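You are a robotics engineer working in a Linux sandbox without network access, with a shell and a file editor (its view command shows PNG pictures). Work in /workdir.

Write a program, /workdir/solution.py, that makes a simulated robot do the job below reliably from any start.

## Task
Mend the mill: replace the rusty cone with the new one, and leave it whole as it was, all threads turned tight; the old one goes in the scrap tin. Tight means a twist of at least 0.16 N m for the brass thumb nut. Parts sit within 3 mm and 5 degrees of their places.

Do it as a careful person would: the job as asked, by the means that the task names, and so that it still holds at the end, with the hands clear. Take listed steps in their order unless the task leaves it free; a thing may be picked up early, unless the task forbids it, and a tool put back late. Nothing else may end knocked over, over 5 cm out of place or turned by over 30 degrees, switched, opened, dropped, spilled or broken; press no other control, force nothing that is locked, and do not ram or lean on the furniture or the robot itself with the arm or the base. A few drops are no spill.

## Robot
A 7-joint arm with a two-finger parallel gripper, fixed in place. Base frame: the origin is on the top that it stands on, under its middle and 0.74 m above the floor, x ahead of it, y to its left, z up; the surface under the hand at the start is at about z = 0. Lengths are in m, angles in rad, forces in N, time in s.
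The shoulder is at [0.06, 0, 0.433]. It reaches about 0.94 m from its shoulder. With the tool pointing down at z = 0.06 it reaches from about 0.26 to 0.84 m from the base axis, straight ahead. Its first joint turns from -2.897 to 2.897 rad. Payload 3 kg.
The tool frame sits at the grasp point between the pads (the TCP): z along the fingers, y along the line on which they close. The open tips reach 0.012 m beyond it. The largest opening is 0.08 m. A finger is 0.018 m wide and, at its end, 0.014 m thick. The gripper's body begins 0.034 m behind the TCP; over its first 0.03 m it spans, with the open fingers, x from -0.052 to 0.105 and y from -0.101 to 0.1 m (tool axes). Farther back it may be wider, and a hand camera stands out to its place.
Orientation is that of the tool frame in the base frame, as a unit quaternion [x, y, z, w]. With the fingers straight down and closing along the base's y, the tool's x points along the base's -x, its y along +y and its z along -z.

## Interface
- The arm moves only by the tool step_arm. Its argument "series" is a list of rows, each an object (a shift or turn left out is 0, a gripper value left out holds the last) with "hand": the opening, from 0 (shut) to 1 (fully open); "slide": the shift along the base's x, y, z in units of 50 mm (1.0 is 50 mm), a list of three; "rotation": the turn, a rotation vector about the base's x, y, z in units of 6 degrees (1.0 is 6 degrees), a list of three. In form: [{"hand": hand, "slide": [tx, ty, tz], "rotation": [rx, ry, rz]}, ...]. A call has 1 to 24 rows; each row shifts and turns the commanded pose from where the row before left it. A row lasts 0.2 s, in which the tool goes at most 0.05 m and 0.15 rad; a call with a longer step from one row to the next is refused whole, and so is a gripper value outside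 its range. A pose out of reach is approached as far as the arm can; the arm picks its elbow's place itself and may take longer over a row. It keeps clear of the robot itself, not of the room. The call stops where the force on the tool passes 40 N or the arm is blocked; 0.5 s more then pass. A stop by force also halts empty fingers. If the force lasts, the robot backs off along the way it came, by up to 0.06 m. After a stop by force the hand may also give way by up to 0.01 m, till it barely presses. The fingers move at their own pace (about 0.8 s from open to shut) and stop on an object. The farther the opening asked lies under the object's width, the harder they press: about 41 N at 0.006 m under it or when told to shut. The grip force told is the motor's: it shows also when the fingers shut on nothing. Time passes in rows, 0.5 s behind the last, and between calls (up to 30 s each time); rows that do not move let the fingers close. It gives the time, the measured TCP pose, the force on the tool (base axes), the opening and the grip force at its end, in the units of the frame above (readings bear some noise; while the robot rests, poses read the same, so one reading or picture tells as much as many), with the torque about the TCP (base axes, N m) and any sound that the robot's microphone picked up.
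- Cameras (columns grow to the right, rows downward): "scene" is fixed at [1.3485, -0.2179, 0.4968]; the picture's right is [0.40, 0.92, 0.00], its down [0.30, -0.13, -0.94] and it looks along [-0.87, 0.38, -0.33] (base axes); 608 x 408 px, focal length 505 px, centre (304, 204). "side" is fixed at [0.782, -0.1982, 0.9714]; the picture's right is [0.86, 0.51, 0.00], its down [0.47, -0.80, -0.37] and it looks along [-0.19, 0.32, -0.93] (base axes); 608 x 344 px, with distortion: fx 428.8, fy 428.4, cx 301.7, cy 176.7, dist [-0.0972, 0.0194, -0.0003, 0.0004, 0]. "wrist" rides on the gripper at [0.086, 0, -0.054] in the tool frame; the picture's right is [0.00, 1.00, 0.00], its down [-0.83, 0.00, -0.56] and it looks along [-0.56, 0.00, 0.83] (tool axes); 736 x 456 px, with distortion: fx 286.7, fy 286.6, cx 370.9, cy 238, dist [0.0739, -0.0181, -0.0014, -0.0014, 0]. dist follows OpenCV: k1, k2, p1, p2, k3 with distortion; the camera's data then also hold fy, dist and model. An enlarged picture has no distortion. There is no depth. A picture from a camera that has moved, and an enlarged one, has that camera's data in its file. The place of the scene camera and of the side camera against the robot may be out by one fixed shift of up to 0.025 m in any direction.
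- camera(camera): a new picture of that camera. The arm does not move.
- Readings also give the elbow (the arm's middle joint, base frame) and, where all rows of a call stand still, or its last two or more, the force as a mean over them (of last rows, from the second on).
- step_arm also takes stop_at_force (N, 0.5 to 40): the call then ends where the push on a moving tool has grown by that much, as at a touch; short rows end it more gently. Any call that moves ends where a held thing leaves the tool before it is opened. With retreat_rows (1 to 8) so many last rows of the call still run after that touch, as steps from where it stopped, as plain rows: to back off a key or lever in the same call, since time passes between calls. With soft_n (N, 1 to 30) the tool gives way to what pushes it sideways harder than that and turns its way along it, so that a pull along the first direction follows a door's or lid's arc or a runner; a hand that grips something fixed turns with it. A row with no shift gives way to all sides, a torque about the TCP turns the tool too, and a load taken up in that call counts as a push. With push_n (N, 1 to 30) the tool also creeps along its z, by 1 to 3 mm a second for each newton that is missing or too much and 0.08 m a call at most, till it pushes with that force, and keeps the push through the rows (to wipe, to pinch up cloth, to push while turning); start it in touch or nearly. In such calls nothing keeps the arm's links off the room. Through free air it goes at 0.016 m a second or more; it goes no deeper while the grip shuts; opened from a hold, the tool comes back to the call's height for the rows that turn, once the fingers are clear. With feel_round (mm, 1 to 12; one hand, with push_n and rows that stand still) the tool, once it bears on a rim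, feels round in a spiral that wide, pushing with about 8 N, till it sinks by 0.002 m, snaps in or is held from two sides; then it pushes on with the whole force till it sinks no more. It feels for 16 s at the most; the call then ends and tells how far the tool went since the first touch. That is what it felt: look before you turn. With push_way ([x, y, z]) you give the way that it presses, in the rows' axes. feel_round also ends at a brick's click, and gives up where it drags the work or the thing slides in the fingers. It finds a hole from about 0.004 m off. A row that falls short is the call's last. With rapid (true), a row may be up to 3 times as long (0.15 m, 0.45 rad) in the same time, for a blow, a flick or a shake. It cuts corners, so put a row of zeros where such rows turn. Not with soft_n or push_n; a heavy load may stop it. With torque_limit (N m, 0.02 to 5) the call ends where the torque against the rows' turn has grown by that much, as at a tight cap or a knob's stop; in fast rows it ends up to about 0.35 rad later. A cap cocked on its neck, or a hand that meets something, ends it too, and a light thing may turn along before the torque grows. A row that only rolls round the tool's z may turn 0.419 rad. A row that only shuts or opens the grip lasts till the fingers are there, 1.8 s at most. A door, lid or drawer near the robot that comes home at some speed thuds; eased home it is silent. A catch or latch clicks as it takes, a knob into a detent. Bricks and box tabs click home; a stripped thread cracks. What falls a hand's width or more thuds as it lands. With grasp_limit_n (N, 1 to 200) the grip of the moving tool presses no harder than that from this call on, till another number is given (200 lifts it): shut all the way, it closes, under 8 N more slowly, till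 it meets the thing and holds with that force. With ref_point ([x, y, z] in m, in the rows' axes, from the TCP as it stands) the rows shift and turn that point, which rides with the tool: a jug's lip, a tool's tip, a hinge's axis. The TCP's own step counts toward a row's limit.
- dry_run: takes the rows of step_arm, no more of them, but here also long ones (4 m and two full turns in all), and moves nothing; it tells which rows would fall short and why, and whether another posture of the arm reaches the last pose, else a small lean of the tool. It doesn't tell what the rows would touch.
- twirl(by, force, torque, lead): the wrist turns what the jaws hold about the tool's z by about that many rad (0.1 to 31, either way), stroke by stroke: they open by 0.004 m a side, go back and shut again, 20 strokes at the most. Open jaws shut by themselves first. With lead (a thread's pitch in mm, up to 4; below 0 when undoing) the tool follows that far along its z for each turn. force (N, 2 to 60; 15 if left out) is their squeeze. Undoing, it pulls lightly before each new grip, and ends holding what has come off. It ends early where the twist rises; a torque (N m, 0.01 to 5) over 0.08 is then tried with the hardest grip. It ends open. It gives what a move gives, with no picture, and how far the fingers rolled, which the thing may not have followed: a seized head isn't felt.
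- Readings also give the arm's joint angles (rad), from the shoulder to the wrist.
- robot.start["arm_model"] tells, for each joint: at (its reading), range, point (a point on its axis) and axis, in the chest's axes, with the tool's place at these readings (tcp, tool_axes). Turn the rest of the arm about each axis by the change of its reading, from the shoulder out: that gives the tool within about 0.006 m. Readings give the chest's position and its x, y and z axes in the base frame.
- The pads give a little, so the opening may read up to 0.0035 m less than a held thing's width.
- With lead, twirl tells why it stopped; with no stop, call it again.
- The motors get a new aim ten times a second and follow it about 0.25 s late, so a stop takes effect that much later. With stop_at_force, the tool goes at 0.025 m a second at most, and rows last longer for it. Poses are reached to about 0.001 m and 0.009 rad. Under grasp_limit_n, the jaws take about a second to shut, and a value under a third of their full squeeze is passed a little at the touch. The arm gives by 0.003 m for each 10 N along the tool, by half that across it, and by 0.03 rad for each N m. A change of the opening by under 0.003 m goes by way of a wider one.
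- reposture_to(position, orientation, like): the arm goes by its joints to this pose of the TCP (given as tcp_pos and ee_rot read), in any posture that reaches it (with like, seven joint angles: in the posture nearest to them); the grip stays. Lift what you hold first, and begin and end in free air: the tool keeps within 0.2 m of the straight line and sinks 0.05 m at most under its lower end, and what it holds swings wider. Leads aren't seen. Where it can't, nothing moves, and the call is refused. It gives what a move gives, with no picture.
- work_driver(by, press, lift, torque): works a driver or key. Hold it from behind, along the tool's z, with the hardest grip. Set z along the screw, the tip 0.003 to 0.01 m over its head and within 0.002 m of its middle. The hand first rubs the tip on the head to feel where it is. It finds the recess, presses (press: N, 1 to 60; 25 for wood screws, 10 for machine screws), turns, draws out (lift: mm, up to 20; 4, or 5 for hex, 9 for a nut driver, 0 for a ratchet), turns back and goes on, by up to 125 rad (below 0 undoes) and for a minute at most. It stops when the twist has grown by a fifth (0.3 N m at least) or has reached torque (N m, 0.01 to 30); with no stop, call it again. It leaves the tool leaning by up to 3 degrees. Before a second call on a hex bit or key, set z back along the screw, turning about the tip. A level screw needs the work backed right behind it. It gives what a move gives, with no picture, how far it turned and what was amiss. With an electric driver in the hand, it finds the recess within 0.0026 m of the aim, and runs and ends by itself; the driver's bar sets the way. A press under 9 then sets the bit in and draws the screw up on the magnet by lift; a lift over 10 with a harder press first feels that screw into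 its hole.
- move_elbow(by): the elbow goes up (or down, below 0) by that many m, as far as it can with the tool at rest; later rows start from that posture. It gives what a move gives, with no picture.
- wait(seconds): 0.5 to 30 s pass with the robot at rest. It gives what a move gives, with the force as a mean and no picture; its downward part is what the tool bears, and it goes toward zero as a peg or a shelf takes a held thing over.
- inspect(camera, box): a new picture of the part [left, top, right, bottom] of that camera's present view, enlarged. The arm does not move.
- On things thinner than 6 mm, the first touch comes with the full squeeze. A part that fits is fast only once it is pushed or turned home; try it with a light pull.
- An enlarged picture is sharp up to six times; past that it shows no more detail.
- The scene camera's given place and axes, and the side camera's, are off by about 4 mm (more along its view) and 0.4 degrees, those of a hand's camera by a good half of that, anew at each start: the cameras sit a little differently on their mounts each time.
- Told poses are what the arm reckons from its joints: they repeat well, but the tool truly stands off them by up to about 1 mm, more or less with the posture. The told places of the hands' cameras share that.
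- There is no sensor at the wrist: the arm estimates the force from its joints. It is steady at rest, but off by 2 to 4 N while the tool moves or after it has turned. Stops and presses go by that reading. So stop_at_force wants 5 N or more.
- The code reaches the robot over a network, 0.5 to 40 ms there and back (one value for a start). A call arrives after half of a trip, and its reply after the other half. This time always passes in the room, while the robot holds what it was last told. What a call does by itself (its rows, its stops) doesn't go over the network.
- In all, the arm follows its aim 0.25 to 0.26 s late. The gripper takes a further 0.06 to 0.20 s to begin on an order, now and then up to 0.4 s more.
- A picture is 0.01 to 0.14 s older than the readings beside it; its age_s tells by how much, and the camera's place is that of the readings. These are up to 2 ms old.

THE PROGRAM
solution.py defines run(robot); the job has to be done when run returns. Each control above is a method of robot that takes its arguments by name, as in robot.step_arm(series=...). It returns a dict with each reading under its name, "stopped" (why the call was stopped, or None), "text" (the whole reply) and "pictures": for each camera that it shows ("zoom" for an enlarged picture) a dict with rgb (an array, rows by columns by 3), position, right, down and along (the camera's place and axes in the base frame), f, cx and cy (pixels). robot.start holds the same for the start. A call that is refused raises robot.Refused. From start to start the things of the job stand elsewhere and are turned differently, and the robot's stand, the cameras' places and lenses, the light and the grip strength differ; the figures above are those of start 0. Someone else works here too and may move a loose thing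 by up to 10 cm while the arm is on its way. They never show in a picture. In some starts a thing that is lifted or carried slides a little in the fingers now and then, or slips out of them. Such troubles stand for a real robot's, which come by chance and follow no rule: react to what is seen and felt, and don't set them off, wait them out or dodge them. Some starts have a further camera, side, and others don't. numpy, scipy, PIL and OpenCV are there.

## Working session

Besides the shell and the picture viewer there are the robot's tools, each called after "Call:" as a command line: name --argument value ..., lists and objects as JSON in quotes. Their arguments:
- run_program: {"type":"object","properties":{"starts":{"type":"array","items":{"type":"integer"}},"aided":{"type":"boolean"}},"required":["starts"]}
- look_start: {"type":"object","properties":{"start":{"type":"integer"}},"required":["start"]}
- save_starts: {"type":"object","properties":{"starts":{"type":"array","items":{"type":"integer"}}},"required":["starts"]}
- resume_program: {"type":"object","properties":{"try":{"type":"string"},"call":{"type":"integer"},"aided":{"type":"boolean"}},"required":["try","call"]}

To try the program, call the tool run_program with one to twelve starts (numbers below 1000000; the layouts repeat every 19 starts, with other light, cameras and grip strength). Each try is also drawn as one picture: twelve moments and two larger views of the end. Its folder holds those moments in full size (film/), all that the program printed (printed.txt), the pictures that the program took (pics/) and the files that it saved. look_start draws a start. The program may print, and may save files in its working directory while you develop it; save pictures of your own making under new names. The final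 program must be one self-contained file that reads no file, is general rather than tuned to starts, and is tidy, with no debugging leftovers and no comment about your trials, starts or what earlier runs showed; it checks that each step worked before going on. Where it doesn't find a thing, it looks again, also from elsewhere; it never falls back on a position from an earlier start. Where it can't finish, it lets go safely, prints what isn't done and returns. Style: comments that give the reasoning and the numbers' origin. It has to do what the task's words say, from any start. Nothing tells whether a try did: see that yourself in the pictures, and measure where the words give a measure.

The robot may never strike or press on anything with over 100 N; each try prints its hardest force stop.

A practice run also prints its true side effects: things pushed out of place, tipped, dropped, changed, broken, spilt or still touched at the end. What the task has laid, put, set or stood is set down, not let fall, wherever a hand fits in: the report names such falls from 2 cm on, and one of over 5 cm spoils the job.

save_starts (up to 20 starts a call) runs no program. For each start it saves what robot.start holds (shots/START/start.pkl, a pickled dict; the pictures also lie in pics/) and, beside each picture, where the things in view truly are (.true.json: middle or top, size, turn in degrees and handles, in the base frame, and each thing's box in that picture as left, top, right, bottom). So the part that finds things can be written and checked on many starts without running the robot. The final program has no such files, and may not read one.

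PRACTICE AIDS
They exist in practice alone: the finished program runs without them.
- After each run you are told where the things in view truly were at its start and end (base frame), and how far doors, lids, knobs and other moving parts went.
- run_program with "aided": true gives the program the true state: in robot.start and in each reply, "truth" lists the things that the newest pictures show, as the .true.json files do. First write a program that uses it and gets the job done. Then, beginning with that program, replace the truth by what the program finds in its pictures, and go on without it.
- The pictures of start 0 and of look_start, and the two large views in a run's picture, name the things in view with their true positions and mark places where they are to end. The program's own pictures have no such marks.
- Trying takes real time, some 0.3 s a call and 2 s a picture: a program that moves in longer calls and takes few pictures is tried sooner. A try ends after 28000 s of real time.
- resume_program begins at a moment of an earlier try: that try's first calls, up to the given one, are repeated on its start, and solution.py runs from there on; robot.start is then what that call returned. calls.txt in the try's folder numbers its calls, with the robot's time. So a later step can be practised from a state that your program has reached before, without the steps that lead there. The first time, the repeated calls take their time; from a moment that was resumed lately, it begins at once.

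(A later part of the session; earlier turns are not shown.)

View /workdir/m.png

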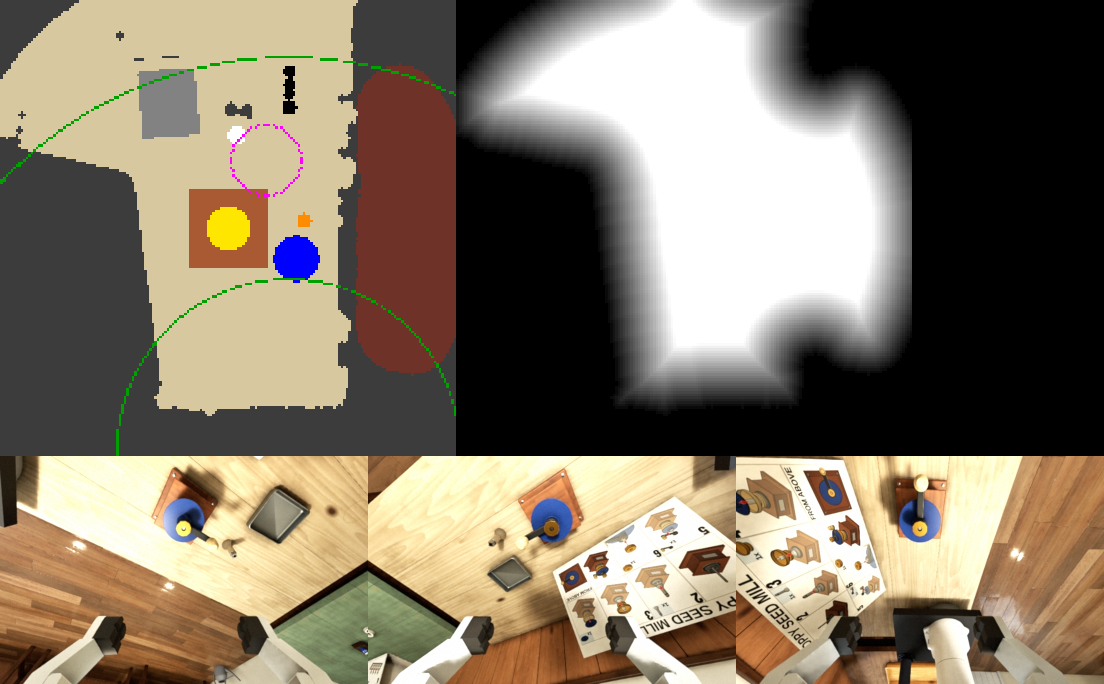

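Call:
run_program --starts '[9007,10001,10002,10003,10004,10005,10006,10007,10008,10009,10010,10011]'

```text
start 9007: the program ran to its end; ended at 695 s after 409 calls; force stops 0; side effects: none; picture: runs/090_start9007/film.png
truly, at the start (base frame, m): new cone middle [0.686, 0.104, 0.045], turned 143.0 degrees; brass hopper middle [0.5, 0.12, 0.117], turned 0.0 degrees; hopper lid middle [0.5, 0.12, 0.146], turned 0.0 degrees; mill crank middle [0.535, 0.12, 0.176], turned 0.0 degrees; brass thumb nut middle [0.5, 0.12, 0.182], turned 0.0 degrees; scrap top [0.748, 0.241, 0.004], turned 4.0 degrees; poppy mill leaflet middle [0.383, 0.38, 0.133], turned 8.0 degrees
truly, at the end (base frame, m): new cone middle [0.5, 0.12, 0.128], turned 90.0 degrees; brass hopper middle [0.5, 0.12, 0.117], turned 1.0 degrees; hopper lid middle [0.5, 0.12, 0.146], turned 0.0 degrees; mill crank middle [0.535, 0.12, 0.176], turned 0.0 degrees; brass thumb nut middle [0.5, 0.12, 0.182], turned -180.0 degrees; rusty cone middle [0.75, 0.24, 0.049], turned -81.0 degrees; scrap top [0.748, 0.241, 0.004], turned 4.0 degrees; poppy mill leaflet middle [0.383, 0.38, 0.133], turned 8.0 degrees; scrap tin middle [0.748, 0.241, 0.015], turned 4.0 degrees
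The mill is mended, its nut is tight, and the rusty cone is in the tin.

start 10001: the program ran to its end; ended at 717 s after 406 calls; force stops 0; side effects: none; picture: runs/090_start10001/film.png
truly, at the start (base frame, m): new cone middle [0.155, 0.497, 0.045], turned -72.0 degrees; brass hopper middle [0.233, 0.403, 0.117], turned 45.0 degrees; hopper lid middle [0.233, 0.403, 0.146], turned 45.0 degrees; mill crank middle [0.258, 0.428, 0.176], turned 45.0 degrees; brass thumb nut middle [0.233, 0.403, 0.182], turned 45.0 degrees; scrap top [0.367, 0.623, 0.004], turned 176.0 degrees
truly, at the end (base frame, m): new cone middle [0.233, 0.403, 0.128], turned -45.0 degrees; brass hopper middle [0.233, 0.402, 0.117], turned 46.0 degrees; hopper lid middle [0.233, 0.403, 0.146], turned 45.0 degrees; mill crank middle [0.258, 0.428, 0.176], turned 45.0 degrees; brass thumb nut middle [0.233, 0.403, 0.182], turned -136.0 degrees; rusty cone middle [0.368, 0.621, 0.049], turned -130.0 degrees; scrap top [0.367, 0.623, 0.004], turned 176.0 degrees; poppy mill leaflet middle [0.064, 0.68, 0.133], turned 48.0 degrees; scrap tin middle [0.367, 0.623, 0.015], turned 176.0 degrees
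The mill is mended, its nut is tight, and the rusty cone is in the tin.

start 10002: the program ran to its end; ended at 697 s after 403 calls; force stops 0; side effects: none; picture: runs/090_start10002/film.png
truly, at the start (base frame, m): new cone middle [0.606, -0.322, 0.045], turned 109.0 degrees; brass hopper middle [0.403, -0.233, 0.117], turned -45.0 degrees; hopper lid middle [0.403, -0.233, 0.146], turned -45.0 degrees; mill crank middle [0.428, -0.258, 0.176], turned -45.0 degrees; brass thumb nut middle [0.403, -0.233, 0.182], turned -45.0 degrees; scrap top [0.616, -0.498, 0.004], turned -23.0 degrees; poppy mill leaflet middle [0.594, -0.103, 0.133], turned -43.0 degrees
truly, at the end (base frame, m): new cone middle [0.403, -0.233, 0.128], turned 45.0 degrees; brass hopper middle [0.403, -0.234, 0.117], turned -44.0 degrees; hopper lid middle [0.403, -0.233, 0.146], turned -45.0 degrees; mill crank middle [0.428, -0.258, 0.176], turned -45.0 degrees; brass thumb nut middle [0.403, -0.233, 0.182], turned 15.0 degrees; rusty cone middle [0.615, -0.496, 0.049], turned 56.0 degrees; scrap top [0.616, -0.498, 0.004], turned -23.0 degrees; poppy mill leaflet middle [0.594, -0.103, 0.133], turned -43.0 degrees
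The mill is mended, its nut is tight, and the rusty cone is in the tin.

start 10003: the program ran to its end; ended at 897 s after 511 calls; force stops 0; side effects: none; picture: runs/090_start10003/film.png
truly, at the start (base frame, m): new cone middle [0.689, 0.082, 0.045], turned 46.0 degrees; brass hopper middle [0.55, 0.12, 0.117], turned 0.0 degrees; hopper lid middle [0.55, 0.12, 0.146], turned 0.0 degrees; mill crank middle [0.585, 0.12, 0.176], turned 0.0 degrees; brass thumb nut middle [0.55, 0.12, 0.182], turned 0.0 degrees; scrap top [0.835, 0.056, 0.004], turned -71.0 degrees; poppy mill leaflet middle [0.55, 0.369, 0.133], turned -14.0 degrees
truly, at the end (base frame, m): new cone middle [0.55, 0.12, 0.128], turned 1.0 degrees; brass hopper middle [0.549, 0.12, 0.117], turned 1.0 degrees; hopper lid middle [0.55, 0.12, 0.146], turned 0.0 degrees; mill crank middle [0.585, 0.121, 0.176], turned 1.0 degrees; brass thumb nut middle [0.55, 0.12, 0.182], turned -180.0 degrees; rusty cone middle [0.81, 0.054, 0.049], turned 170.0 degrees; scrap top [0.835, 0.056, 0.004], turned -71.0 degrees; poppy mill leaflet middle [0.55, 0.369, 0.133], turned -14.0 degrees; scrap tin middle [0.835, 0.056, 0.015], turned -71.0 degrees
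the lid slipped out of the fingers
looking for the lid
the lid slipped out of the fingers
looking for the lid
looking for the crank
The mill is mended, its nut is tight, and the rusty cone is in the tin.

start 10004: the program ran to its end; ended at 708 s after 412 calls; force stops 0; side effects: none; picture: runs/090_start10004/film.png
truly, at the start (base frame, m): new cone middle [0.431, -0.2, 0.045], turned -54.0 degrees; brass hopper middle [0.332, -0.233, 0.117], turned -45.0 degrees; hopper lid middle [0.332, -0.233, 0.146], turned -45.0 degrees; mill crank middle [0.357, -0.258, 0.176], turned -45.0 degrees; brass thumb nut middle [0.332, -0.233, 0.182], turned -45.0 degrees; scrap top [0.47, -0.395, 0.004], turned 133.0 degrees
truly, at the end (base frame, m): new cone middle [0.333, -0.233, 0.128], turned -135.0 degrees; brass hopper middle [0.332, -0.233, 0.117], turned -44.0 degrees; hopper lid middle [0.333, -0.233, 0.146], turned -45.0 degrees; mill crank middle [0.357, -0.258, 0.176], turned -45.0 degrees; brass thumb nut middle [0.332, -0.233, 0.182], turned 15.0 degrees; rusty cone middle [0.468, -0.395, 0.049], turned 122.0 degrees; scrap top [0.47, -0.395, 0.004], turned 133.0 degrees; poppy mill leaflet middle [0.594, -0.127, 0.133], turned -53.0 degrees; scrap tin middle [0.47, -0.395, 0.015], turned 133.0 degrees
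The mill is mended, its nut is tight, and the rusty cone is in the tin.

start 10005: the program ran to its end; ended at 708 s after 403 calls; force stops 0; side effects: none; picture: runs/090_start10005/film.png
truly, at the start (base frame, m): new cone middle [0.432, 0.011, 0.045], turned -58.0 degrees; brass hopper middle [0.45, 0.12, 0.117], turned 0.0 degrees; hopper lid middle [0.45, 0.12, 0.146], turned 0.0 degrees; mill crank middle [0.485, 0.12, 0.176], turned 0.0 degrees; brass thumb nut middle [0.45, 0.12, 0.182], turned 0.0 degrees; scrap top [0.698, 0.007, 0.004], turned -39.0 degrees; poppy mill leaflet middle [0.431, 0.338, 0.133], turned -12.0 degrees
truly, at the end (base frame, m): new cone middle [0.45, 0.12, 0.128], turned -90.0 degrees; brass hopper middle [0.45, 0.119, 0.117], turned 1.0 degrees; hopper lid middle [0.45, 0.119, 0.146], turned 0.0 degrees; mill crank middle [0.485, 0.119, 0.176], turned 0.0 degrees; brass thumb nut middle [0.45, 0.12, 0.182], turned 180.0 degrees; rusty cone middle [0.696, 0.006, 0.049], turned 63.0 degrees; scrap top [0.698, 0.007, 0.004], turned -39.0 degrees; poppy mill leaflet middle [0.431, 0.338, 0.133], turned -12.0 degrees; scrap tin middle [0.698, 0.007, 0.015], turned -39.0 degrees
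The mill is mended, its nut is tight, and the rusty cone is in the tin.

start 10006: the program ran to its end; ended at 680 s after 406 calls; force stops 0; side effects: none; picture: runs/090_start10006/film.png
truly, at the start (base frame, m): new cone middle [0.498, 0.441, 0.045], turned -77.0 degrees; brass hopper middle [0.445, 0.262, 0.117], turned 45.0 degrees; hopper lid middle [0.445, 0.262, 0.146], turned 45.0 degrees; mill crank middle [0.47, 0.286, 0.176], turned 45.0 degrees; brass thumb nut middle [0.445, 0.262, 0.182], turned 45.0 degrees; scrap top [0.651, 0.377, 0.004], turned 155.0 degrees; poppy mill leaflet middle [0.288, 0.483, 0.133], turned 52.0 degrees
truly, at the end (base frame, m): new cone middle [0.445, 0.262, 0.128], turned -45.0 degrees; brass hopper middle [0.445, 0.262, 0.117], turned 46.0 degrees; hopper lid middle [0.445, 0.261, 0.146], turned 45.0 degrees; mill crank middle [0.47, 0.287, 0.176], turned 45.0 degrees; brass thumb nut middle [0.445, 0.262, 0.182], turned -105.0 degrees; rusty cone middle [0.652, 0.374, 0.049], turned -162.0 degrees; scrap top [0.651, 0.377, 0.004], turned 155.0 degrees; poppy mill leaflet middle [0.288, 0.483, 0.133], turned 52.0 degrees; scrap tin middle [0.651, 0.377, 0.015], turned 155.0 degrees
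The mill is mended, its nut is tight, and the rusty cone is in the tin.

start 10007: the program ran to its end; ended at 718 s after 398 calls; force stops 0; side effects: none; picture: runs/090_start10007/film.png
truly, at the start (base frame, m): new cone middle [0.347, 0.303, 0.045], turned 107.0 degrees; brass hopper middle [0.198, 0.368, 0.117], turned 45.0 degrees; hopper lid middle [0.198, 0.368, 0.146], turned 45.0 degrees; mill crank middle [0.223, 0.392, 0.176], turned 45.0 degrees; brass thumb nut middle [0.198, 0.368, 0.182], turned 45.0 degrees; scrap top [0.334, 0.502, 0.004], turned 45.0 degrees
truly, at the end (base frame, m): new cone middle [0.198, 0.368, 0.128], turned 135.0 degrees; brass hopper middle [0.198, 0.367, 0.117], turned 46.0 degrees; hopper lid middle [0.198, 0.367, 0.146], turned 45.0 degrees; mill crank middle [0.223, 0.393, 0.176], turned 45.0 degrees; brass thumb nut middle [0.198, 0.368, 0.182], turned -136.0 degrees; rusty cone middle [0.325, 0.481, 0.049], turned -63.0 degrees; scrap top [0.334, 0.502, 0.004], turned 45.0 degrees; poppy mill leaflet middle [0.11, 0.568, 0.133], turned 38.0 degrees; scrap tin middle [0.334, 0.502, 0.015], turned 45.0 degrees
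The mill is mended, its nut is tight, and the rusty cone is in the tin.

start 10008: the program ran to its end; ended at 1026 s after 598 calls; force stops 0; side effects: none; picture: runs/090_start10008/film.png
truly, at the start (base frame, m): new cone middle [0.386, 0.532, 0.045], turned 54.0 degrees; brass hopper middle [0.304, 0.403, 0.117], turned 45.0 degrees; hopper lid middle [0.304, 0.403, 0.146], turned 45.0 degrees; mill crank middle [0.329, 0.428, 0.176], turned 45.0 degrees; brass thumb nut middle [0.304, 0.403, 0.182], turned 45.0 degrees; scrap top [0.502, 0.625, 0.004], turned -63.0 degrees
truly, at the end (base frame, m): new cone middle [0.304, 0.403, 0.128], turned 44.0 degrees; brass hopper middle [0.304, 0.403, 0.117], turned 85.0 degrees; hopper lid middle [0.304, 0.403, 0.146], turned 29.0 degrees; mill crank middle [0.329, 0.428, 0.176], turned 44.0 degrees; brass thumb nut middle [0.304, 0.403, 0.182], turned -136.0 degrees; rusty cone middle [0.501, 0.623, 0.049], turned 119.0 degrees; scrap top [0.502, 0.625, 0.004], turned -63.0 degrees; poppy mill leaflet middle [0.094, 0.626, 0.133], turned 49.0 degrees
the crank slipped out of the fingers
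looking for the crank
the crank slipped out of the fingers
looking for the crank
the crank slipped out of the fingers
looking for the crank
the hopper slipped out of the fingers
looking for the hopper
the crank slipped out of the fingers
looking for the crank
The mill is mended, its nut is tight, and the rusty cone is in the tin.

start 10009: the program ran to its end; ended at 698 s after 402 calls; force stops 0; side effects: none; picture: runs/090_start10009/film.png
truly, at the start (base frame, m): new cone middle [0.512, 0.266, 0.045], turned 125.0 degrees; brass hopper middle [0.375, 0.332, 0.117], turned 45.0 degrees; hopper lid middle [0.375, 0.332, 0.146], turned 45.0 degrees; mill crank middle [0.4, 0.357, 0.176], turned 45.0 degrees; brass thumb nut middle [0.375, 0.332, 0.182], turned 45.0 degrees; scrap top [0.547, 0.457, 0.004], turned -23.0 degrees
truly, at the end (base frame, m): new cone middle [0.374, 0.332, 0.128], turned 135.0 degrees; brass hopper middle [0.374, 0.332, 0.117], turned 46.0 degrees; hopper lid middle [0.375, 0.332, 0.146], turned 45.0 degrees; mill crank middle [0.399, 0.357, 0.176], turned 45.0 degrees; brass thumb nut middle [0.375, 0.332, 0.182], turned 107.0 degrees; rusty cone middle [0.545, 0.457, 0.049], turned -151.0 degrees; scrap top [0.548, 0.457, 0.004], turned -23.0 degrees; poppy mill leaflet middle [0.1, 0.448, 0.133], turned 29.0 degrees; scrap tin middle [0.548, 0.457, 0.015], turned -23.0 degrees
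The mill is mended, its nut is tight, and the rusty cone is in the tin.

start 10010: the program ran to its end; ended at 790 s after 446 calls; force stops 0; side effects: none; picture: runs/090_start10010/film.png
truly, at the start (base frame, m): new cone middle [0.428, 0.548, 0.045], turned -124.0 degrees; brass hopper middle [0.375, 0.332, 0.117], turned 45.0 degrees; hopper lid middle [0.375, 0.332, 0.146], turned 45.0 degrees; mill crank middle [0.399, 0.357, 0.176], turned 45.0 degrees; brass thumb nut middle [0.375, 0.332, 0.182], turned 45.0 degrees; scrap top [0.551, 0.499, 0.004], turned -45.0 degrees
truly, at the end (base frame, m): new cone middle [0.375, 0.332, 0.128], turned -45.0 degrees; brass hopper middle [0.374, 0.332, 0.117], turned 47.0 degrees; hopper lid middle [0.374, 0.333, 0.146], turned 44.0 degrees; mill crank middle [0.399, 0.357, 0.176], turned 45.0 degrees; brass thumb nut middle [0.375, 0.332, 0.182], turned 103.0 degrees; rusty cone middle [0.553, 0.498, 0.049], turned -148.0 degrees; scrap top [0.551, 0.499, 0.004], turned -45.0 degrees; poppy mill leaflet middle [0.252, 0.628, 0.133], turned 56.0 degrees; scrap tin middle [0.551, 0.499, 0.015], turned -45.0 degrees
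looking for the crank
The mill is mended, its nut is tight, and the rusty cone is in the tin.

start 10011: the program ran to its end; ended at 764 s after 440 calls; force stops 0; side effects: none; picture: runs/090_start10011/film.png
truly, at the start (base frame, m): new cone middle [0.495, 0.493, 0.045], turned -76.0 degrees; brass hopper middle [0.339, 0.438, 0.117], turned 45.0 degrees; hopper lid middle [0.339, 0.438, 0.146], turned 45.0 degrees; mill crank middle [0.364, 0.463, 0.176], turned 45.0 degrees; brass thumb nut middle [0.339, 0.438, 0.182], turned 45.0 degrees; scrap top [0.521, 0.719, 0.004], turned 49.0 degrees; poppy mill leaflet middle [0.149, 0.593, 0.133], turned 44.0 degrees
truly, at the end (base frame, m): new cone middle [0.339, 0.438, 0.128], turned -45.0 degrees; brass hopper middle [0.339, 0.438, 0.117], turned 46.0 degrees; hopper lid middle [0.339, 0.438, 0.146], turned 45.0 degrees; mill crank middle [0.364, 0.463, 0.176], turned 45.0 degrees; brass thumb nut middle [0.339, 0.438, 0.182], turned -134.0 degrees; rusty cone middle [0.507, 0.699, 0.049], turned -77.0 degrees; scrap top [0.521, 0.719, 0.004], turned 49.0 degrees; poppy mill leaflet middle [0.149, 0.593, 0.133], turned 44.0 degrees
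looking for the hopper
The mill is mended, its nut is tight, and the rusty cone is in the tin.
```

View /workdir/runs/090_start10008/film.png

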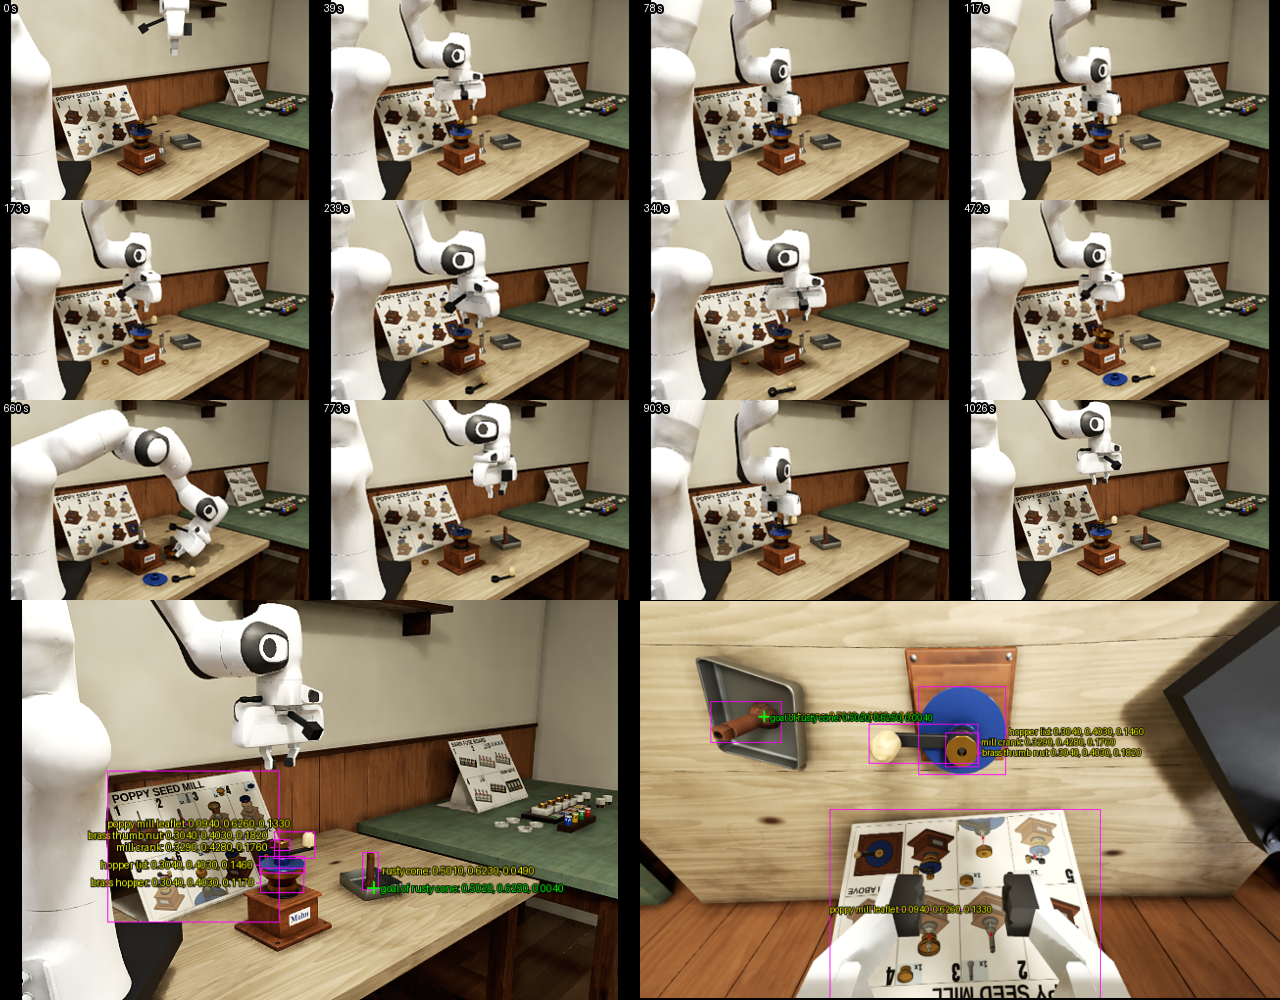

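```bash
cd /workdir && ls runs/090_start10008 runs/090_start10008/film && grep -n -i "hopper\|lid" src/e_parts.py | head -40
```

```text
runs/090_start10008:
calls.txt
film
film.png
pics
printed.txt
solution.py

runs/090_start10008/film:
00_0s.png
01_39s.png
02_78s.png
03_117s.png
04_173s.png
05_239s.png
06_340s.png
07_472s.png
08_660s.png
09_773s.png
10_903s.png
11_1026s.png
41:LID_EDGES = wall(0.046, 0.007, 0.008, BLUE, 72)
42:HOPPER_EDGES = (wall(0.044, 0.032, 0.047, BRASS, 72) + Edges.circle(0.047, 0.0423, ANY, 1, 72)
61:# The odd tilts follow from the profiles: the hopper lies on its flange and its bowl at 66 degrees, a cone at 97,
70:LID_SHAPE = Shape(tipped(0, 15, 33, 165, 180), 82,
75:HOPPER_SHAPE = Shape(tipped(0, 11, 28, 47, 66, 165, 180), 25,
84:class Solid(NamedTuple):
105:TIN_WALLS = ([Solid(x, 0, 0.003, 0.03, (0, 0.053)) for x in (-0.063, 0.063)]
106:             + [Solid(0, y, 0.003, 0.03, (0.063, 0)) for y in (-0.053, 0.053)])
121:    solids: those that contain it, in its own frame; the one that is gripped comes first.
125:    def __init__(self, name, solids, edges, shape=None, grip=None, turns=0, seat=0.0):
126:        self.name, self.solids, self.edges, self.shape = name, [Solid(*solid) for solid in solids], edges, shape
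127:        self.grip, self.turns, self.seat, self.height = grip, turns, seat, self.solids[0].top
128:        self.depth = grip and self.height - grip.point[2] + TIPS    # how far it can slide in the fingers
138:        if self.shape is LID_SHAPE and abs(tilt) > np.pi / 2:       # the ring on its underside just fits the open hand
140:        if self.shape is HOPPER_SHAPE and abs(tilt) > deg(135):     # upside down, it offers its flange
142:        if self.shape is HOPPER_SHAPE and abs(tilt) > deg(55):      # off the spindle, the hand may lean either way
146:    def placed(self, solids=None):
147:        """Its solids in the room."""
148:        tops = [(self.foot + turn(UP * self.yaw) @ at(solid, solid.top), solid) for solid in solids or self.solids]
149:        return [solid._replace(x=x, y=y, top=top, yaw=self.yaw) for (x, y, top), solid in tops]
152:        return [solid.hull(self.foot[2]) for solid in self.placed()]
174:    # The hopper is wider than the hand opens. Its rim is pinched, with a lean that keeps the palm off the spindle.
183:            Part("lid", [(0, 0, 0.015, 0.023), (0, 0, 0.046, 0.009)], LID_EDGES, LID_SHAPE,
185:            Part("hopper", [(0, 0, 0.044, 0.047)], HOPPER_EDGES, HOPPER_SHAPE,
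```

```bash
cd /workdir && ls dev | tr '\n' ' '; grep -l -i "undo\|breakaway\|loosen" dev/e*.py; cat mk.sh; tail -22 runs/090_start10008/calls.txt | cut -c1-200; grep -n "def tighten" -A50 src/h_job.py
```

```text
base.py cache.py dbg.py e1.py e10.py e11.py e12.py e13.py e14.py e15.py e16.py e17.py e18.py e19.py e2.py e20.py e21.py e22.py e23.py e24.py e25.py e26.py e27.py e28.py e29.py e3.py e30.py e31.py e4.py e5.py e6.py e7.py e8.py e9.py eres.py eres8002.py eres8006.py geo.py mc.py mc2.py mkres.py off.py p.py pk.py plan.py rec.py rp.py sum.py t1.py t2.py t3.py t4.py t4204.py t5.py t6.py t_self.py tail.py tm.py tm2.py tm3.py tm4.py v1.py v2.py v3.py v4.py v5.py why.py dev/e13.py
dev/e28.py
#!/bin/bash
cd /workdir; cat src/[a-z]_*.py dev/dbg.py dev/rec.py "$@" dev/tail.py > solution.py; python -m pyflakes solution.py 2>/dev/null | head; python -c "import ast;ast.parse(open('/workdir/solution.py').read())"
577 996.7 s step_arm
578 998.0 s step_arm
579 998.7 s step_arm
580 999.6 s step_arm
581 1001.1 s step_arm
582 1002.2 s step_arm
583 1003.3 s step_arm
584 1004.2 s step_arm
585 1005.1 s step_arm
586 1005.8 s step_arm
587 1006.5 s step_arm
588 1007.5 s step_arm
589 1008.4 s step_arm
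590 1009.3 s step_arm
591 1010.6 s step_arm
592 1015.0 s step_arm
593 1016.1 s step_arm
594 1020.5 s step_arm
595 1021.8 s step_arm
596 1022.5 s step_arm
597 1023.4 s step_arm
598 1025.9 s step_arm
762:    def tighten(self):
763-        """Turn slowly with a hard grip till the twist has risen to TWIST at once, twice in a row.
764-
765-        The twist is only estimated, and a drift of that estimate can end one stroke but hardly two so early.
766-        """
767-        arm, proofs = self.arm, 0
768-        for _ in range(8):
769-            # The arm's estimate of the twist drifts least at this end of the last joint's range.
770-            self.grip_nut(self.tight, ROLLS[2], HARDEST)
771-            yaw = arm.yaw
772-            arm.roll(-1.2, pace=0.05, torque_limit=TWIST)
773-            st(arm, 'tighten'); tr(arm, 'nut', 'crank'); log('   rolled', yaw - arm.yaw, arm.reply['wrist_torque'])
774-            proofs = proofs + 1 if "torque" in (arm.reply["stopped"] or "") and yaw - arm.yaw < 0.4 else 0
775-            if proofs >= 2:
776-                arm.fingers(0.045)
777-                if abs(self.height_of(self.nut) - self.tight) < PITCH / 2:
778-                    return
779-        raise Trouble("the nut did not come tight")
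780-
781-    # ----- The steps -----
782-
783-    def take_apart(self):
784-        """Feel how high the tight nut sits, undo it, and stand it and the three parts under it on the table."""
785-        # The hopper comes off last but needs the most sheltered place, so that is kept free, with 26 mm round it.
786-        place = self.parking_place(Hold(self.hopper, self.hopper.grip.lean), self.mill_yaw)
787-        self.kept = [Solid(*place[0][:2], 0.07, self.hopper.height)] if place else []
788-        self.tight = self.height_of(self.nut)
789-        self.unscrew(self.tight)
790-        for part in (self.nut, self.crank, self.lid):
791-            self.carry(part, self.park)
792-        self.kept = []
793-        self.carry(self.hopper, self.park)
794-
795-    def steps(self):
796-        return [("finding the mill, the tin and the new cone", self.survey),
797-                ("taking off the nut, the crank, the lid and the hopper", self.take_apart),
798-                ("putting the rusty cone in the tin", self.scrap),
799-                ("fitting the new cone, the hopper, the lid and the crank", self.build),
800-                ("screwing the nut on", self.screw_on),
801-                ("tightening the nut", self.tighten)]
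802-
803-    def stand_clear(self):
804-        """Set down what is held, failing that right where the hand is, and take the open hand up and away."""
805-        arm = self.arm
806-        with suppress(Trouble, self.robot.Refused):
807-            if arm.holding:
808-                self.park()
809-        with suppress(Trouble, self.robot.Refused):
810-            if arm.holding:
811-                arm.touch(0.0, speed=0.01)
812-        with suppress(Trouble, self.robot.Refused):
```

```bash
cd /workdir && cat dev/e28.py | cut -c1-220; echo ----; cat dev/tail.py; tail -2 runs/090_start10011/calls.txt; tail -2 runs/090_start10003/calls.txt; grep -n "def grip_nut" -A22 src/h_job.py; grep -n "def stand_clear" -A45 src/h_job.py | tail -36
```

```text
def _run0(robot):
    j = Job(robot); a = j.arm; robot.camera(camera='wrist'); t = TRUTH['brass thumb nut']
    j.mill = at(t['centre'], 0); j.mill_yaw = deg(TRUTH['mill crank']['yaw'])
    a.fingers(0.045); a.move(at(j.mill, 0.23)); a.raise_elbow()
    j.grip_nut(0.174, ROLLS[2] + 0.9, HARDEST); out = []
    for i in range(34):
        a.roll(0.012 if i < 22 else 0.05); r = a.read(robot.wait(seconds=0.5))
        out.append(r['wrist_torque'][2])
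    print('torque z while undoing', np.round(out, 2).tolist(), 'peak over free running %.2f' % np.abs(np.array(out) - np.median(out[-6:])).max())
----


_run = run
def run(robot):
    t0 = time.time()
    try:
        _run(robot)
    except Exception:
        log(traceback.format_exc()); print('CRASH', traceback.format_exc().strip().split('\n')[-1])
    log('real', time.time() - t0)
439 761.9 s step_arm
440 764.4 s step_arm
510 894.9 s step_arm
511 897.5 s step_arm
718:    def grip_nut(self, foot, roll, squeeze):
719-        """Take a new grip on the nut, whose foot is at that height, with the last joint at `roll`."""
720-        arm = self.arm
721-        arm.fingers(0.038)      # 4 mm clear of it on each side
722-        arm.roll(self.kin.bearing(self.mill) - roll - arm.yaw)
723-        arm.move(at(self.mill, foot + self.nut.grip.point[2]), speed=0.03)
724-        arm.settle(arm.aim, 0.001)
725-        if abs(arm.fingers(0, squeeze) - self.nut.grip.width) > 0.003:
726-            raise Trouble("the fingers did not find the nut")
727-
728-    def unscrew(self, foot):
729-        """Turn off the nut, whose foot is at that height, stroke by stroke, and end holding it."""
730-        arm, nut = self.arm, self.nut
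731-        for stroke in range(14):        # its six turns are nine strokes; only the first needs the hardest grip
732-            self.grip_nut(foot, ROLLS[0], 30 if stroke else HARDEST)
733-            arm.roll(STROKE, LEAD)
734-            foot = min(foot + LEAD, NUT_REST)
735-            if foot > NUT_REST - 0.001 and self.nut_is_free():
736-                arm.fingers(0)
737-                self.take(Hold(nut, 0.0))
738-                return
739-        raise Trouble("the nut did not come off")
740-
803:    def stand_clear(self):
804-        """Set down what is held, failing that right where the hand is, and take the open hand up and away."""
805-        arm = self.arm
806-        with suppress(Trouble, self.robot.Refused):
807-            if arm.holding:
808-                self.park()
809-        with suppress(Trouble, self.robot.Refused):
810-            if arm.holding:
811-                arm.touch(0.0, speed=0.01)
812-        with suppress(Trouble, self.robot.Refused):
813-            arm.fingers(arm.gap + 0.012)
814-            arm.move(at(arm.aim, max(arm.aim[2], 0.35)), speed=0.08)
815-
816-
817-def run(robot):
818-    job = Job(robot)
819-    steps = job.steps()
820-    try:
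821-        while steps:
822-            steps[0][1]()
823-            steps.pop(0)
824-        say("The mill is mended, its nut is tight, and the rusty cone is in the tin.")
825-    except Exception as trouble:        # whatever it is, the hand must not be left holding a part in the air
826-        say("Stopped: %s. Not done: %s." % (trouble, "; ".join(words for words, _ in steps)))
827-    job.stand_clear()
```

```bash
cd /workdir && ./mk.sh dev/e28.py && tail -32 solution.py | head -5 | cut -c1-120
```

```text
_survey = Job.survey
def _sv(self):
    _survey(self); pickle.dump(dict(table=self.table.__dict__, mill=self.mill, yaw=self.mill_yaw, parts=[(p.foot, p.yaw)
Job.survey = _sv
```

Call:
resume_program --try "090_start10008" --call 598 --aided true

```text
start 10008: the program ran to its end; ended at 1092 s after 76 calls; force stops 0; side effects: pm nut is still touched; picture: runs/091_start10008/film.png
truly, at the start (base frame, m): new cone middle [0.386, 0.532, 0.045], turned 54.0 degrees; brass hopper middle [0.304, 0.403, 0.117], turned 45.0 degrees; hopper lid middle [0.304, 0.403, 0.146], turned 45.0 degrees; mill crank middle [0.329, 0.428, 0.176], turned 45.0 degrees; brass thumb nut middle [0.304, 0.403, 0.182], turned 45.0 degrees; scrap top [0.502, 0.625, 0.004], turned -63.0 degrees
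truly, at the end (base frame, m): new cone middle [0.304, 0.403, 0.128], turned 44.0 degrees; brass hopper middle [0.304, 0.403, 0.117], turned 85.0 degrees; hopper lid middle [0.304, 0.403, 0.146], turned 29.0 degrees; mill crank middle [0.329, 0.428, 0.176], turned 44.0 degrees; brass thumb nut middle [0.304, 0.403, 0.182], turned -86.0 degrees; rusty cone middle [0.501, 0.623, 0.049], turned 119.0 degrees; scrap top [0.502, 0.625, 0.004], turned -63.0 degrees; poppy mill leaflet middle [0.094, 0.626, 0.133], turned 49.0 degrees; scrap tin middle [0.502, 0.625, 0.015], turned -63.0 degrees
torque z while undoing [-0.24, -0.2, -0.26, -0.36, -0.38, -0.45, -0.35, -0.35, -0.3, -0.08, -0.25, -0.21, -0.3, -0.12, -0.02, -0.01, -0.15, -0.12, 0.0, 0.01, 0.03, 0.07, -0.18, -0.02, -0.08, 0.1, 0.04, 0.13, 0.15, -0.03, -0.03, 0.12, 0.06, 0.09] peak over free running 0.53
```

```bash
cd /workdir && cp bak/final6.py solution.py && cmp solution.py runs/090_start10008/solution.py && echo restored
```

```text
restored
```

Call:
run_program --starts '[10012,10013,10014,10015,10016,10017,10018,10019,10020,10021,10022,10023]'

```text
start 10012: the program ran to its end; ended at 797 s after 451 calls; force stops 0; side effects: none; picture: runs/092_start10012/film.png
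truly, at the start (base frame, m): new cone middle [0.318, 0.576, 0.045], turned -136.0 degrees; brass hopper middle [0.269, 0.438, 0.117], turned 45.0 degrees; hopper lid middle [0.269, 0.438, 0.146], turned 45.0 degrees; mill crank middle [0.293, 0.463, 0.176], turned 45.0 degrees; brass thumb nut middle [0.269, 0.438, 0.182], turned 45.0 degrees; scrap top [0.48, 0.582, 0.004], turned 36.0 degrees; poppy mill leaflet middle [0.148, 0.626, 0.133], turned 52.0 degrees
truly, at the end (base frame, m): new cone middle [0.268, 0.438, 0.128], turned -135.0 degrees; brass hopper middle [0.268, 0.438, 0.117], turned 46.0 degrees; hopper lid middle [0.268, 0.438, 0.146], turned 45.0 degrees; mill crank middle [0.293, 0.463, 0.176], turned 45.0 degrees; brass thumb nut middle [0.269, 0.438, 0.182], turned -136.0 degrees; rusty cone middle [0.48, 0.58, 0.049], turned 161.0 degrees; scrap top [0.48, 0.582, 0.004], turned 36.0 degrees; poppy mill leaflet middle [0.148, 0.626, 0.133], turned 52.0 degrees; scrap tin middle [0.48, 0.582, 0.015], turned 36.0 degrees
looking for the lid
The mill is mended, its nut is tight, and the rusty cone is in the tin.

start 10013: the program ran to its end; ended at 819 s after 467 calls; force stops 1, the hardest at 40 N; side effects: none; picture: runs/092_start10013/film.png
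truly, at the start (base frame, m): new cone middle [0.715, 0.081, 0.045], turned -3.0 degrees; brass hopper middle [0.55, 0.12, 0.117], turned 0.0 degrees; hopper lid middle [0.55, 0.12, 0.146], turned 0.0 degrees; mill crank middle [0.585, 0.12, 0.176], turned 0.0 degrees; brass thumb nut middle [0.55, 0.12, 0.182], turned 0.0 degrees; scrap top [0.792, 0.193, 0.004], turned 0.0 degrees
truly, at the end (base frame, m): new cone middle [0.55, 0.12, 0.128], turned 0.0 degrees; brass hopper middle [0.55, 0.119, 0.117], turned 6.0 degrees; hopper lid middle [0.55, 0.12, 0.146], turned 0.0 degrees; mill crank middle [0.585, 0.12, 0.176], turned 0.0 degrees; brass thumb nut middle [0.55, 0.12, 0.182], turned -180.0 degrees; rusty cone middle [0.768, 0.184, 0.049], turned 95.0 degrees; scrap top [0.792, 0.193, 0.004], turned 0.0 degrees; poppy mill leaflet middle [0.635, 0.398, 0.133], turned 0.0 degrees; scrap tin middle [0.792, 0.193, 0.015], turned 0.0 degrees
the crank slipped out of the fingers
looking for the crank
The mill is mended, its nut is tight, and the rusty cone is in the tin.

start 10014: the program ran to its end; ended at 791 s after 450 calls; force stops 0; side effects: none; picture: runs/092_start10014/film.png
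truly, at the start (base frame, m): new cone middle [0.686, 0.104, 0.045], turned 143.0 degrees; brass hopper middle [0.5, 0.12, 0.117], turned 0.0 degrees; hopper lid middle [0.5, 0.12, 0.146], turned 0.0 degrees; mill crank middle [0.535, 0.12, 0.176], turned 0.0 degrees; brass thumb nut middle [0.5, 0.12, 0.182], turned 0.0 degrees; scrap top [0.748, 0.241, 0.004], turned 4.0 degrees
truly, at the end (base frame, m): new cone middle [0.5, 0.12, 0.128], turned 91.0 degrees; brass hopper middle [0.499, 0.119, 0.117], turned 1.0 degrees; hopper lid middle [0.5, 0.12, 0.146], turned 9.0 degrees; mill crank middle [0.535, 0.12, 0.176], turned 1.0 degrees; brass thumb nut middle [0.5, 0.12, 0.182], turned 180.0 degrees; rusty cone middle [0.75, 0.239, 0.049], turned -80.0 degrees; scrap top [0.748, 0.241, 0.004], turned 4.0 degrees; poppy mill leaflet middle [0.383, 0.38, 0.133], turned 8.0 degrees; scrap tin middle [0.748, 0.241, 0.015], turned 4.0 degrees
the rusty cone slipped out of the fingers
looking for the rusty cone
the lid slipped out of the fingers
looking for the lid
The mill is mended, its nut is tight, and the rusty cone is in the tin.

start 10015: the program ran to its end; ended at 602 s after 339 calls; force stops 0; side effects: none; picture: runs/092_start10015/film.png
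truly, at the start (base frame, m): new cone middle [0.648, 0.04, 0.045], turned 80.0 degrees; brass hopper middle [0.5, 0.12, 0.117], turned 0.0 degrees; hopper lid middle [0.5, 0.12, 0.146], turned 0.0 degrees; mill crank middle [0.535, 0.12, 0.176], turned 0.0 degrees; brass thumb nut middle [0.5, 0.12, 0.182], turned 0.0 degrees; scrap top [0.711, 0.179, 0.004], turned 83.0 degrees
truly, at the end (base frame, m): new cone middle [0.5, 0.12, 0.128], turned 89.0 degrees; brass hopper middle [0.5, 0.12, 0.117], turned 0.0 degrees; hopper lid middle [0.5, 0.12, 0.146], turned 0.0 degrees; mill crank middle [0.535, 0.119, 0.176], turned -1.0 degrees; brass thumb nut middle [0.47, 0.152, 0.151], turned -91.0 degrees; rusty cone middle [0.712, 0.178, 0.049], turned -177.0 degrees; scrap top [0.711, 0.179, 0.004], turned 83.0 degrees; scrap tin middle [0.711, 0.179, 0.015], turned 83.0 degrees; poppy mill leaflet middle [0.496, 0.46, 0.133], turned -1.0 degrees
looking for the nut
Stopped: the fingers did not find the nut. Not done: screwing the nut on; tightening the nut.

start 10016: the program ran to its end; ended at 696 s after 400 calls; force stops 0; side effects: none; picture: runs/092_start10016/film.png
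truly, at the start (base frame, m): new cone middle [0.415, 0.364, 0.045], turned -175.0 degrees; brass hopper middle [0.304, 0.403, 0.117], turned 45.0 degrees; hopper lid middle [0.304, 0.403, 0.146], turned 45.0 degrees; mill crank middle [0.329, 0.428, 0.176], turned 45.0 degrees; brass thumb nut middle [0.304, 0.403, 0.182], turned 45.0 degrees; scrap top [0.607, 0.516, 0.004], turned 21.0 degrees; poppy mill leaflet middle [0.055, 0.497, 0.133], turned 47.0 degrees
truly, at the end (base frame, m): new cone middle [0.304, 0.403, 0.128], turned -135.0 degrees; brass hopper middle [0.304, 0.402, 0.117], turned 45.0 degrees; hopper lid middle [0.304, 0.403, 0.146], turned 44.0 degrees; mill crank middle [0.329, 0.427, 0.176], turned 45.0 degrees; brass thumb nut middle [0.304, 0.403, 0.182], turned -135.0 degrees; rusty cone middle [0.608, 0.515, 0.049], turned 20.0 degrees; scrap top [0.607, 0.516, 0.004], turned 21.0 degrees; poppy mill leaflet middle [0.055, 0.497, 0.133], turned 47.0 degrees
The mill is mended, its nut is tight, and the rusty cone is in the tin.

start 10017: the program ran to its end; ended at 710 s after 405 calls; force stops 0; side effects: none; picture: runs/092_start10017/film.png
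truly, at the start (base frame, m): new cone middle [0.759, 0.1, 0.045], turned -29.0 degrees; brass hopper middle [0.55, 0.12, 0.117], turned 0.0 degrees; hopper lid middle [0.55, 0.12, 0.146], turned 0.0 degrees; mill crank middle [0.585, 0.12, 0.176], turned 0.0 degrees; brass thumb nut middle [0.55, 0.12, 0.182], turned 0.0 degrees; scrap top [0.804, -0.015, 0.004], turned -9.0 degrees
truly, at the end (base frame, m): new cone middle [0.55, 0.12, 0.128], turned 0.0 degrees; brass hopper middle [0.549, 0.12, 0.117], turned 1.0 degrees; hopper lid middle [0.55, 0.12, 0.146], turned 0.0 degrees; mill crank middle [0.585, 0.12, 0.176], turned 0.0 degrees; brass thumb nut middle [0.55, 0.12, 0.182], turned -180.0 degrees; rusty cone middle [0.803, -0.017, 0.049], turned 62.0 degrees; scrap top [0.804, -0.015, 0.004], turned -9.0 degrees; poppy mill leaflet middle [0.525, 0.379, 0.133], turned -13.0 degrees; scrap tin middle [0.804, -0.015, 0.015], turned -9.0 degrees
looking for the tin
The mill is mended, its nut is tight, and the rusty cone is in the tin.

start 10018: the program ran to its end; ended at 737 s after 419 calls; force stops 0; side effects: none; picture: runs/092_start10018/film.png
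truly, at the start (base frame, m): new cone middle [0.319, 0.415, 0.045], turned -80.0 degrees; brass hopper middle [0.198, 0.368, 0.117], turned 45.0 degrees; hopper lid middle [0.198, 0.368, 0.146], turned 45.0 degrees; mill crank middle [0.223, 0.393, 0.176], turned 45.0 degrees; brass thumb nut middle [0.198, 0.368, 0.182], turned 45.0 degrees; scrap top [0.399, 0.552, 0.004], turned -55.0 degrees; poppy mill leaflet middle [-0.061, 0.467, 0.133], turned 38.0 degrees
truly, at the end (base frame, m): new cone middle [0.198, 0.368, 0.128], turned -46.0 degrees; brass hopper middle [0.199, 0.368, 0.117], turned 44.0 degrees; hopper lid middle [0.198, 0.368, 0.146], turned 44.0 degrees; mill crank middle [0.223, 0.393, 0.176], turned 44.0 degrees; brass thumb nut middle [0.198, 0.368, 0.182], turned -138.0 degrees; rusty cone middle [0.398, 0.55, 0.049], turned -136.0 degrees; scrap top [0.399, 0.552, 0.004], turned -55.0 degrees; poppy mill leaflet middle [-0.061, 0.467, 0.133], turned 38.0 degrees; scrap tin middle [0.399, 0.552, 0.015], turned -55.0 degrees
looking for the crank
The mill is mended, its nut is tight, and the rusty cone is in the tin.

start 10019: the program ran to its end; ended at 688 s after 398 calls; force stops 0; side effects: none; picture: runs/092_start10019/film.png
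truly, at the start (base frame, m): new cone middle [-0.01, -0.521, 0.045], turned -85.0 degrees; brass hopper middle [0.12, -0.35, 0.117], turned -90.0 degrees; hopper lid middle [0.12, -0.35, 0.146], turned -90.0 degrees; mill crank middle [0.12, -0.385, 0.176], turned -90.0 degrees; brass thumb nut middle [0.12, -0.35, 0.182], turned -90.0 degrees; scrap top [0.168, -0.705, 0.004], turned -59.0 degrees
truly, at the end (base frame, m): new cone middle [0.12, -0.35, 0.128], turned -180.0 degrees; brass hopper middle [0.12, -0.35, 0.117], turned -90.0 degrees; hopper lid middle [0.121, -0.35, 0.146], turned -90.0 degrees; mill crank middle [0.12, -0.385, 0.176], turned -90.0 degrees; brass thumb nut middle [0.12, -0.35, 0.182], turned -30.0 degrees; rusty cone middle [0.169, -0.703, 0.049], turned 84.0 degrees; scrap top [0.168, -0.705, 0.004], turned -59.0 degrees; poppy mill leaflet middle [0.466, -0.438, 0.133], turned -92.0 degrees
The mill is mended, its nut is tight, and the rusty cone is in the tin.

start 10020: the program ran to its end; ended at 873 s after 474 calls; force stops 0; side effects: none; picture: runs/092_start10020/film.png
truly, at the start (base frame, m): new cone middle [0.156, 0.497, 0.045], turned -72.0 degrees; brass hopper middle [0.233, 0.403, 0.117], turned 45.0 degrees; hopper lid middle [0.233, 0.403, 0.146], turned 45.0 degrees; mill crank middle [0.258, 0.428, 0.176], turned 45.0 degrees; brass thumb nut middle [0.233, 0.403, 0.182], turned 45.0 degrees; scrap top [0.367, 0.623, 0.004], turned 176.0 degrees
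truly, at the end (base frame, m): new cone middle [0.233, 0.403, 0.128], turned -45.0 degrees; brass hopper middle [0.233, 0.403, 0.117], turned 51.0 degrees; hopper lid middle [0.234, 0.404, 0.146], turned 45.0 degrees; mill crank middle [0.258, 0.428, 0.176], turned 45.0 degrees; brass thumb nut middle [0.233, 0.403, 0.182], turned -137.0 degrees; rusty cone middle [0.368, 0.621, 0.049], turned -130.0 degrees; scrap top [0.367, 0.623, 0.004], turned 176.0 degrees; poppy mill leaflet middle [0.064, 0.68, 0.133], turned 48.0 degrees; scrap tin middle [0.367, 0.623, 0.015], turned 176.0 degrees
the crank slipped out of the fingers
looking for the crank
looking for the crank
The mill is mended, its nut is tight, and the rusty cone is in the tin.

start 10021: the program ran to its end; ended at 679 s after 397 calls; force stops 0; side effects: none; picture: runs/092_start10021/film.png
truly, at the start (base frame, m): new cone middle [0.606, -0.322, 0.045], turned 109.0 degrees; brass hopper middle [0.403, -0.233, 0.117], turned -45.0 degrees; hopper lid middle [0.403, -0.233, 0.146], turned -45.0 degrees; mill crank middle [0.428, -0.258, 0.176], turned -45.0 degrees; brass thumb nut middle [0.403, -0.233, 0.182], turned -45.0 degrees; scrap top [0.616, -0.498, 0.004], turned -23.0 degrees; poppy mill leaflet middle [0.594, -0.103, 0.133], turned -43.0 degrees
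truly, at the end (base frame, m): new cone middle [0.403, -0.234, 0.128], turned 45.0 degrees; brass hopper middle [0.403, -0.234, 0.117], turned -45.0 degrees; hopper lid middle [0.403, -0.233, 0.146], turned -45.0 degrees; mill crank middle [0.428, -0.258, 0.176], turned -45.0 degrees; brass thumb nut middle [0.403, -0.233, 0.182], turned 16.0 degrees; rusty cone middle [0.614, -0.496, 0.049], turned 4.0 degrees; scrap top [0.616, -0.498, 0.004], turned -23.0 degrees; poppy mill leaflet middle [0.594, -0.103, 0.133], turned -43.0 degrees
The mill is mended, its nut is tight, and the rusty cone is in the tin.

start 10022: the program ran to its end; ended at 702 s after 415 calls; force stops 0; side effects: none; picture: runs/092_start10022/film.png
truly, at the start (base frame, m): new cone middle [0.689, 0.082, 0.045], turned 46.0 degrees; brass hopper middle [0.55, 0.12, 0.117], turned 0.0 degrees; hopper lid middle [0.55, 0.12, 0.146], turned 0.0 degrees; mill crank middle [0.585, 0.12, 0.176], turned 0.0 degrees; brass thumb nut middle [0.55, 0.12, 0.182], turned 0.0 degrees; scrap top [0.835, 0.056, 0.004], turned -71.0 degrees; poppy mill leaflet middle [0.55, 0.369, 0.133], turned -14.0 degrees
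truly, at the end (base frame, m): new cone middle [0.55, 0.12, 0.128], turned 0.0 degrees; brass hopper middle [0.55, 0.12, 0.117], turned 0.0 degrees; hopper lid middle [0.55, 0.12, 0.146], turned 0.0 degrees; mill crank middle [0.585, 0.12, 0.176], turned 0.0 degrees; brass thumb nut middle [0.55, 0.12, 0.182], turned 61.0 degrees; rusty cone middle [0.811, 0.052, 0.049], turned 136.0 degrees; scrap top [0.835, 0.056, 0.004], turned -71.0 degrees; poppy mill leaflet middle [0.55, 0.369, 0.133], turned -14.0 degrees
The mill is mended, its nut is tight, and the rusty cone is in the tin.

start 10023: the program ran to its end; ended at 714 s after 416 calls; force stops 0; side effects: none; picture: runs/092_start10023/film.png
truly, at the start (base frame, m): new cone middle [0.431, -0.2, 0.045], turned -54.0 degrees; brass hopper middle [0.332, -0.233, 0.117], turned -45.0 degrees; hopper lid middle [0.332, -0.233, 0.146], turned -45.0 degrees; mill crank middle [0.357, -0.258, 0.176], turned -45.0 degrees; brass thumb nut middle [0.332, -0.233, 0.182], turned -45.0 degrees; scrap top [0.47, -0.395, 0.004], turned 133.0 degrees; scrap tin middle [0.47, -0.395, 0.015], turned 133.0 degrees
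truly, at the end (base frame, m): new cone middle [0.332, -0.233, 0.128], turned -135.0 degrees; brass hopper middle [0.333, -0.233, 0.117], turned -45.0 degrees; hopper lid middle [0.333, -0.233, 0.146], turned -45.0 degrees; mill crank middle [0.357, -0.258, 0.176], turned -45.0 degrees; brass thumb nut middle [0.332, -0.233, 0.182], turned 15.0 degrees; rusty cone middle [0.469, -0.395, 0.049], turned 122.0 degrees; scrap top [0.47, -0.395, 0.004], turned 133.0 degrees; poppy mill leaflet middle [0.594, -0.127, 0.133], turned -53.0 degrees; scrap tin middle [0.47, -0.395, 0.015], turned 133.0 degrees
The mill is mended, its nut is tight, and the rusty cone is in the tin.
```

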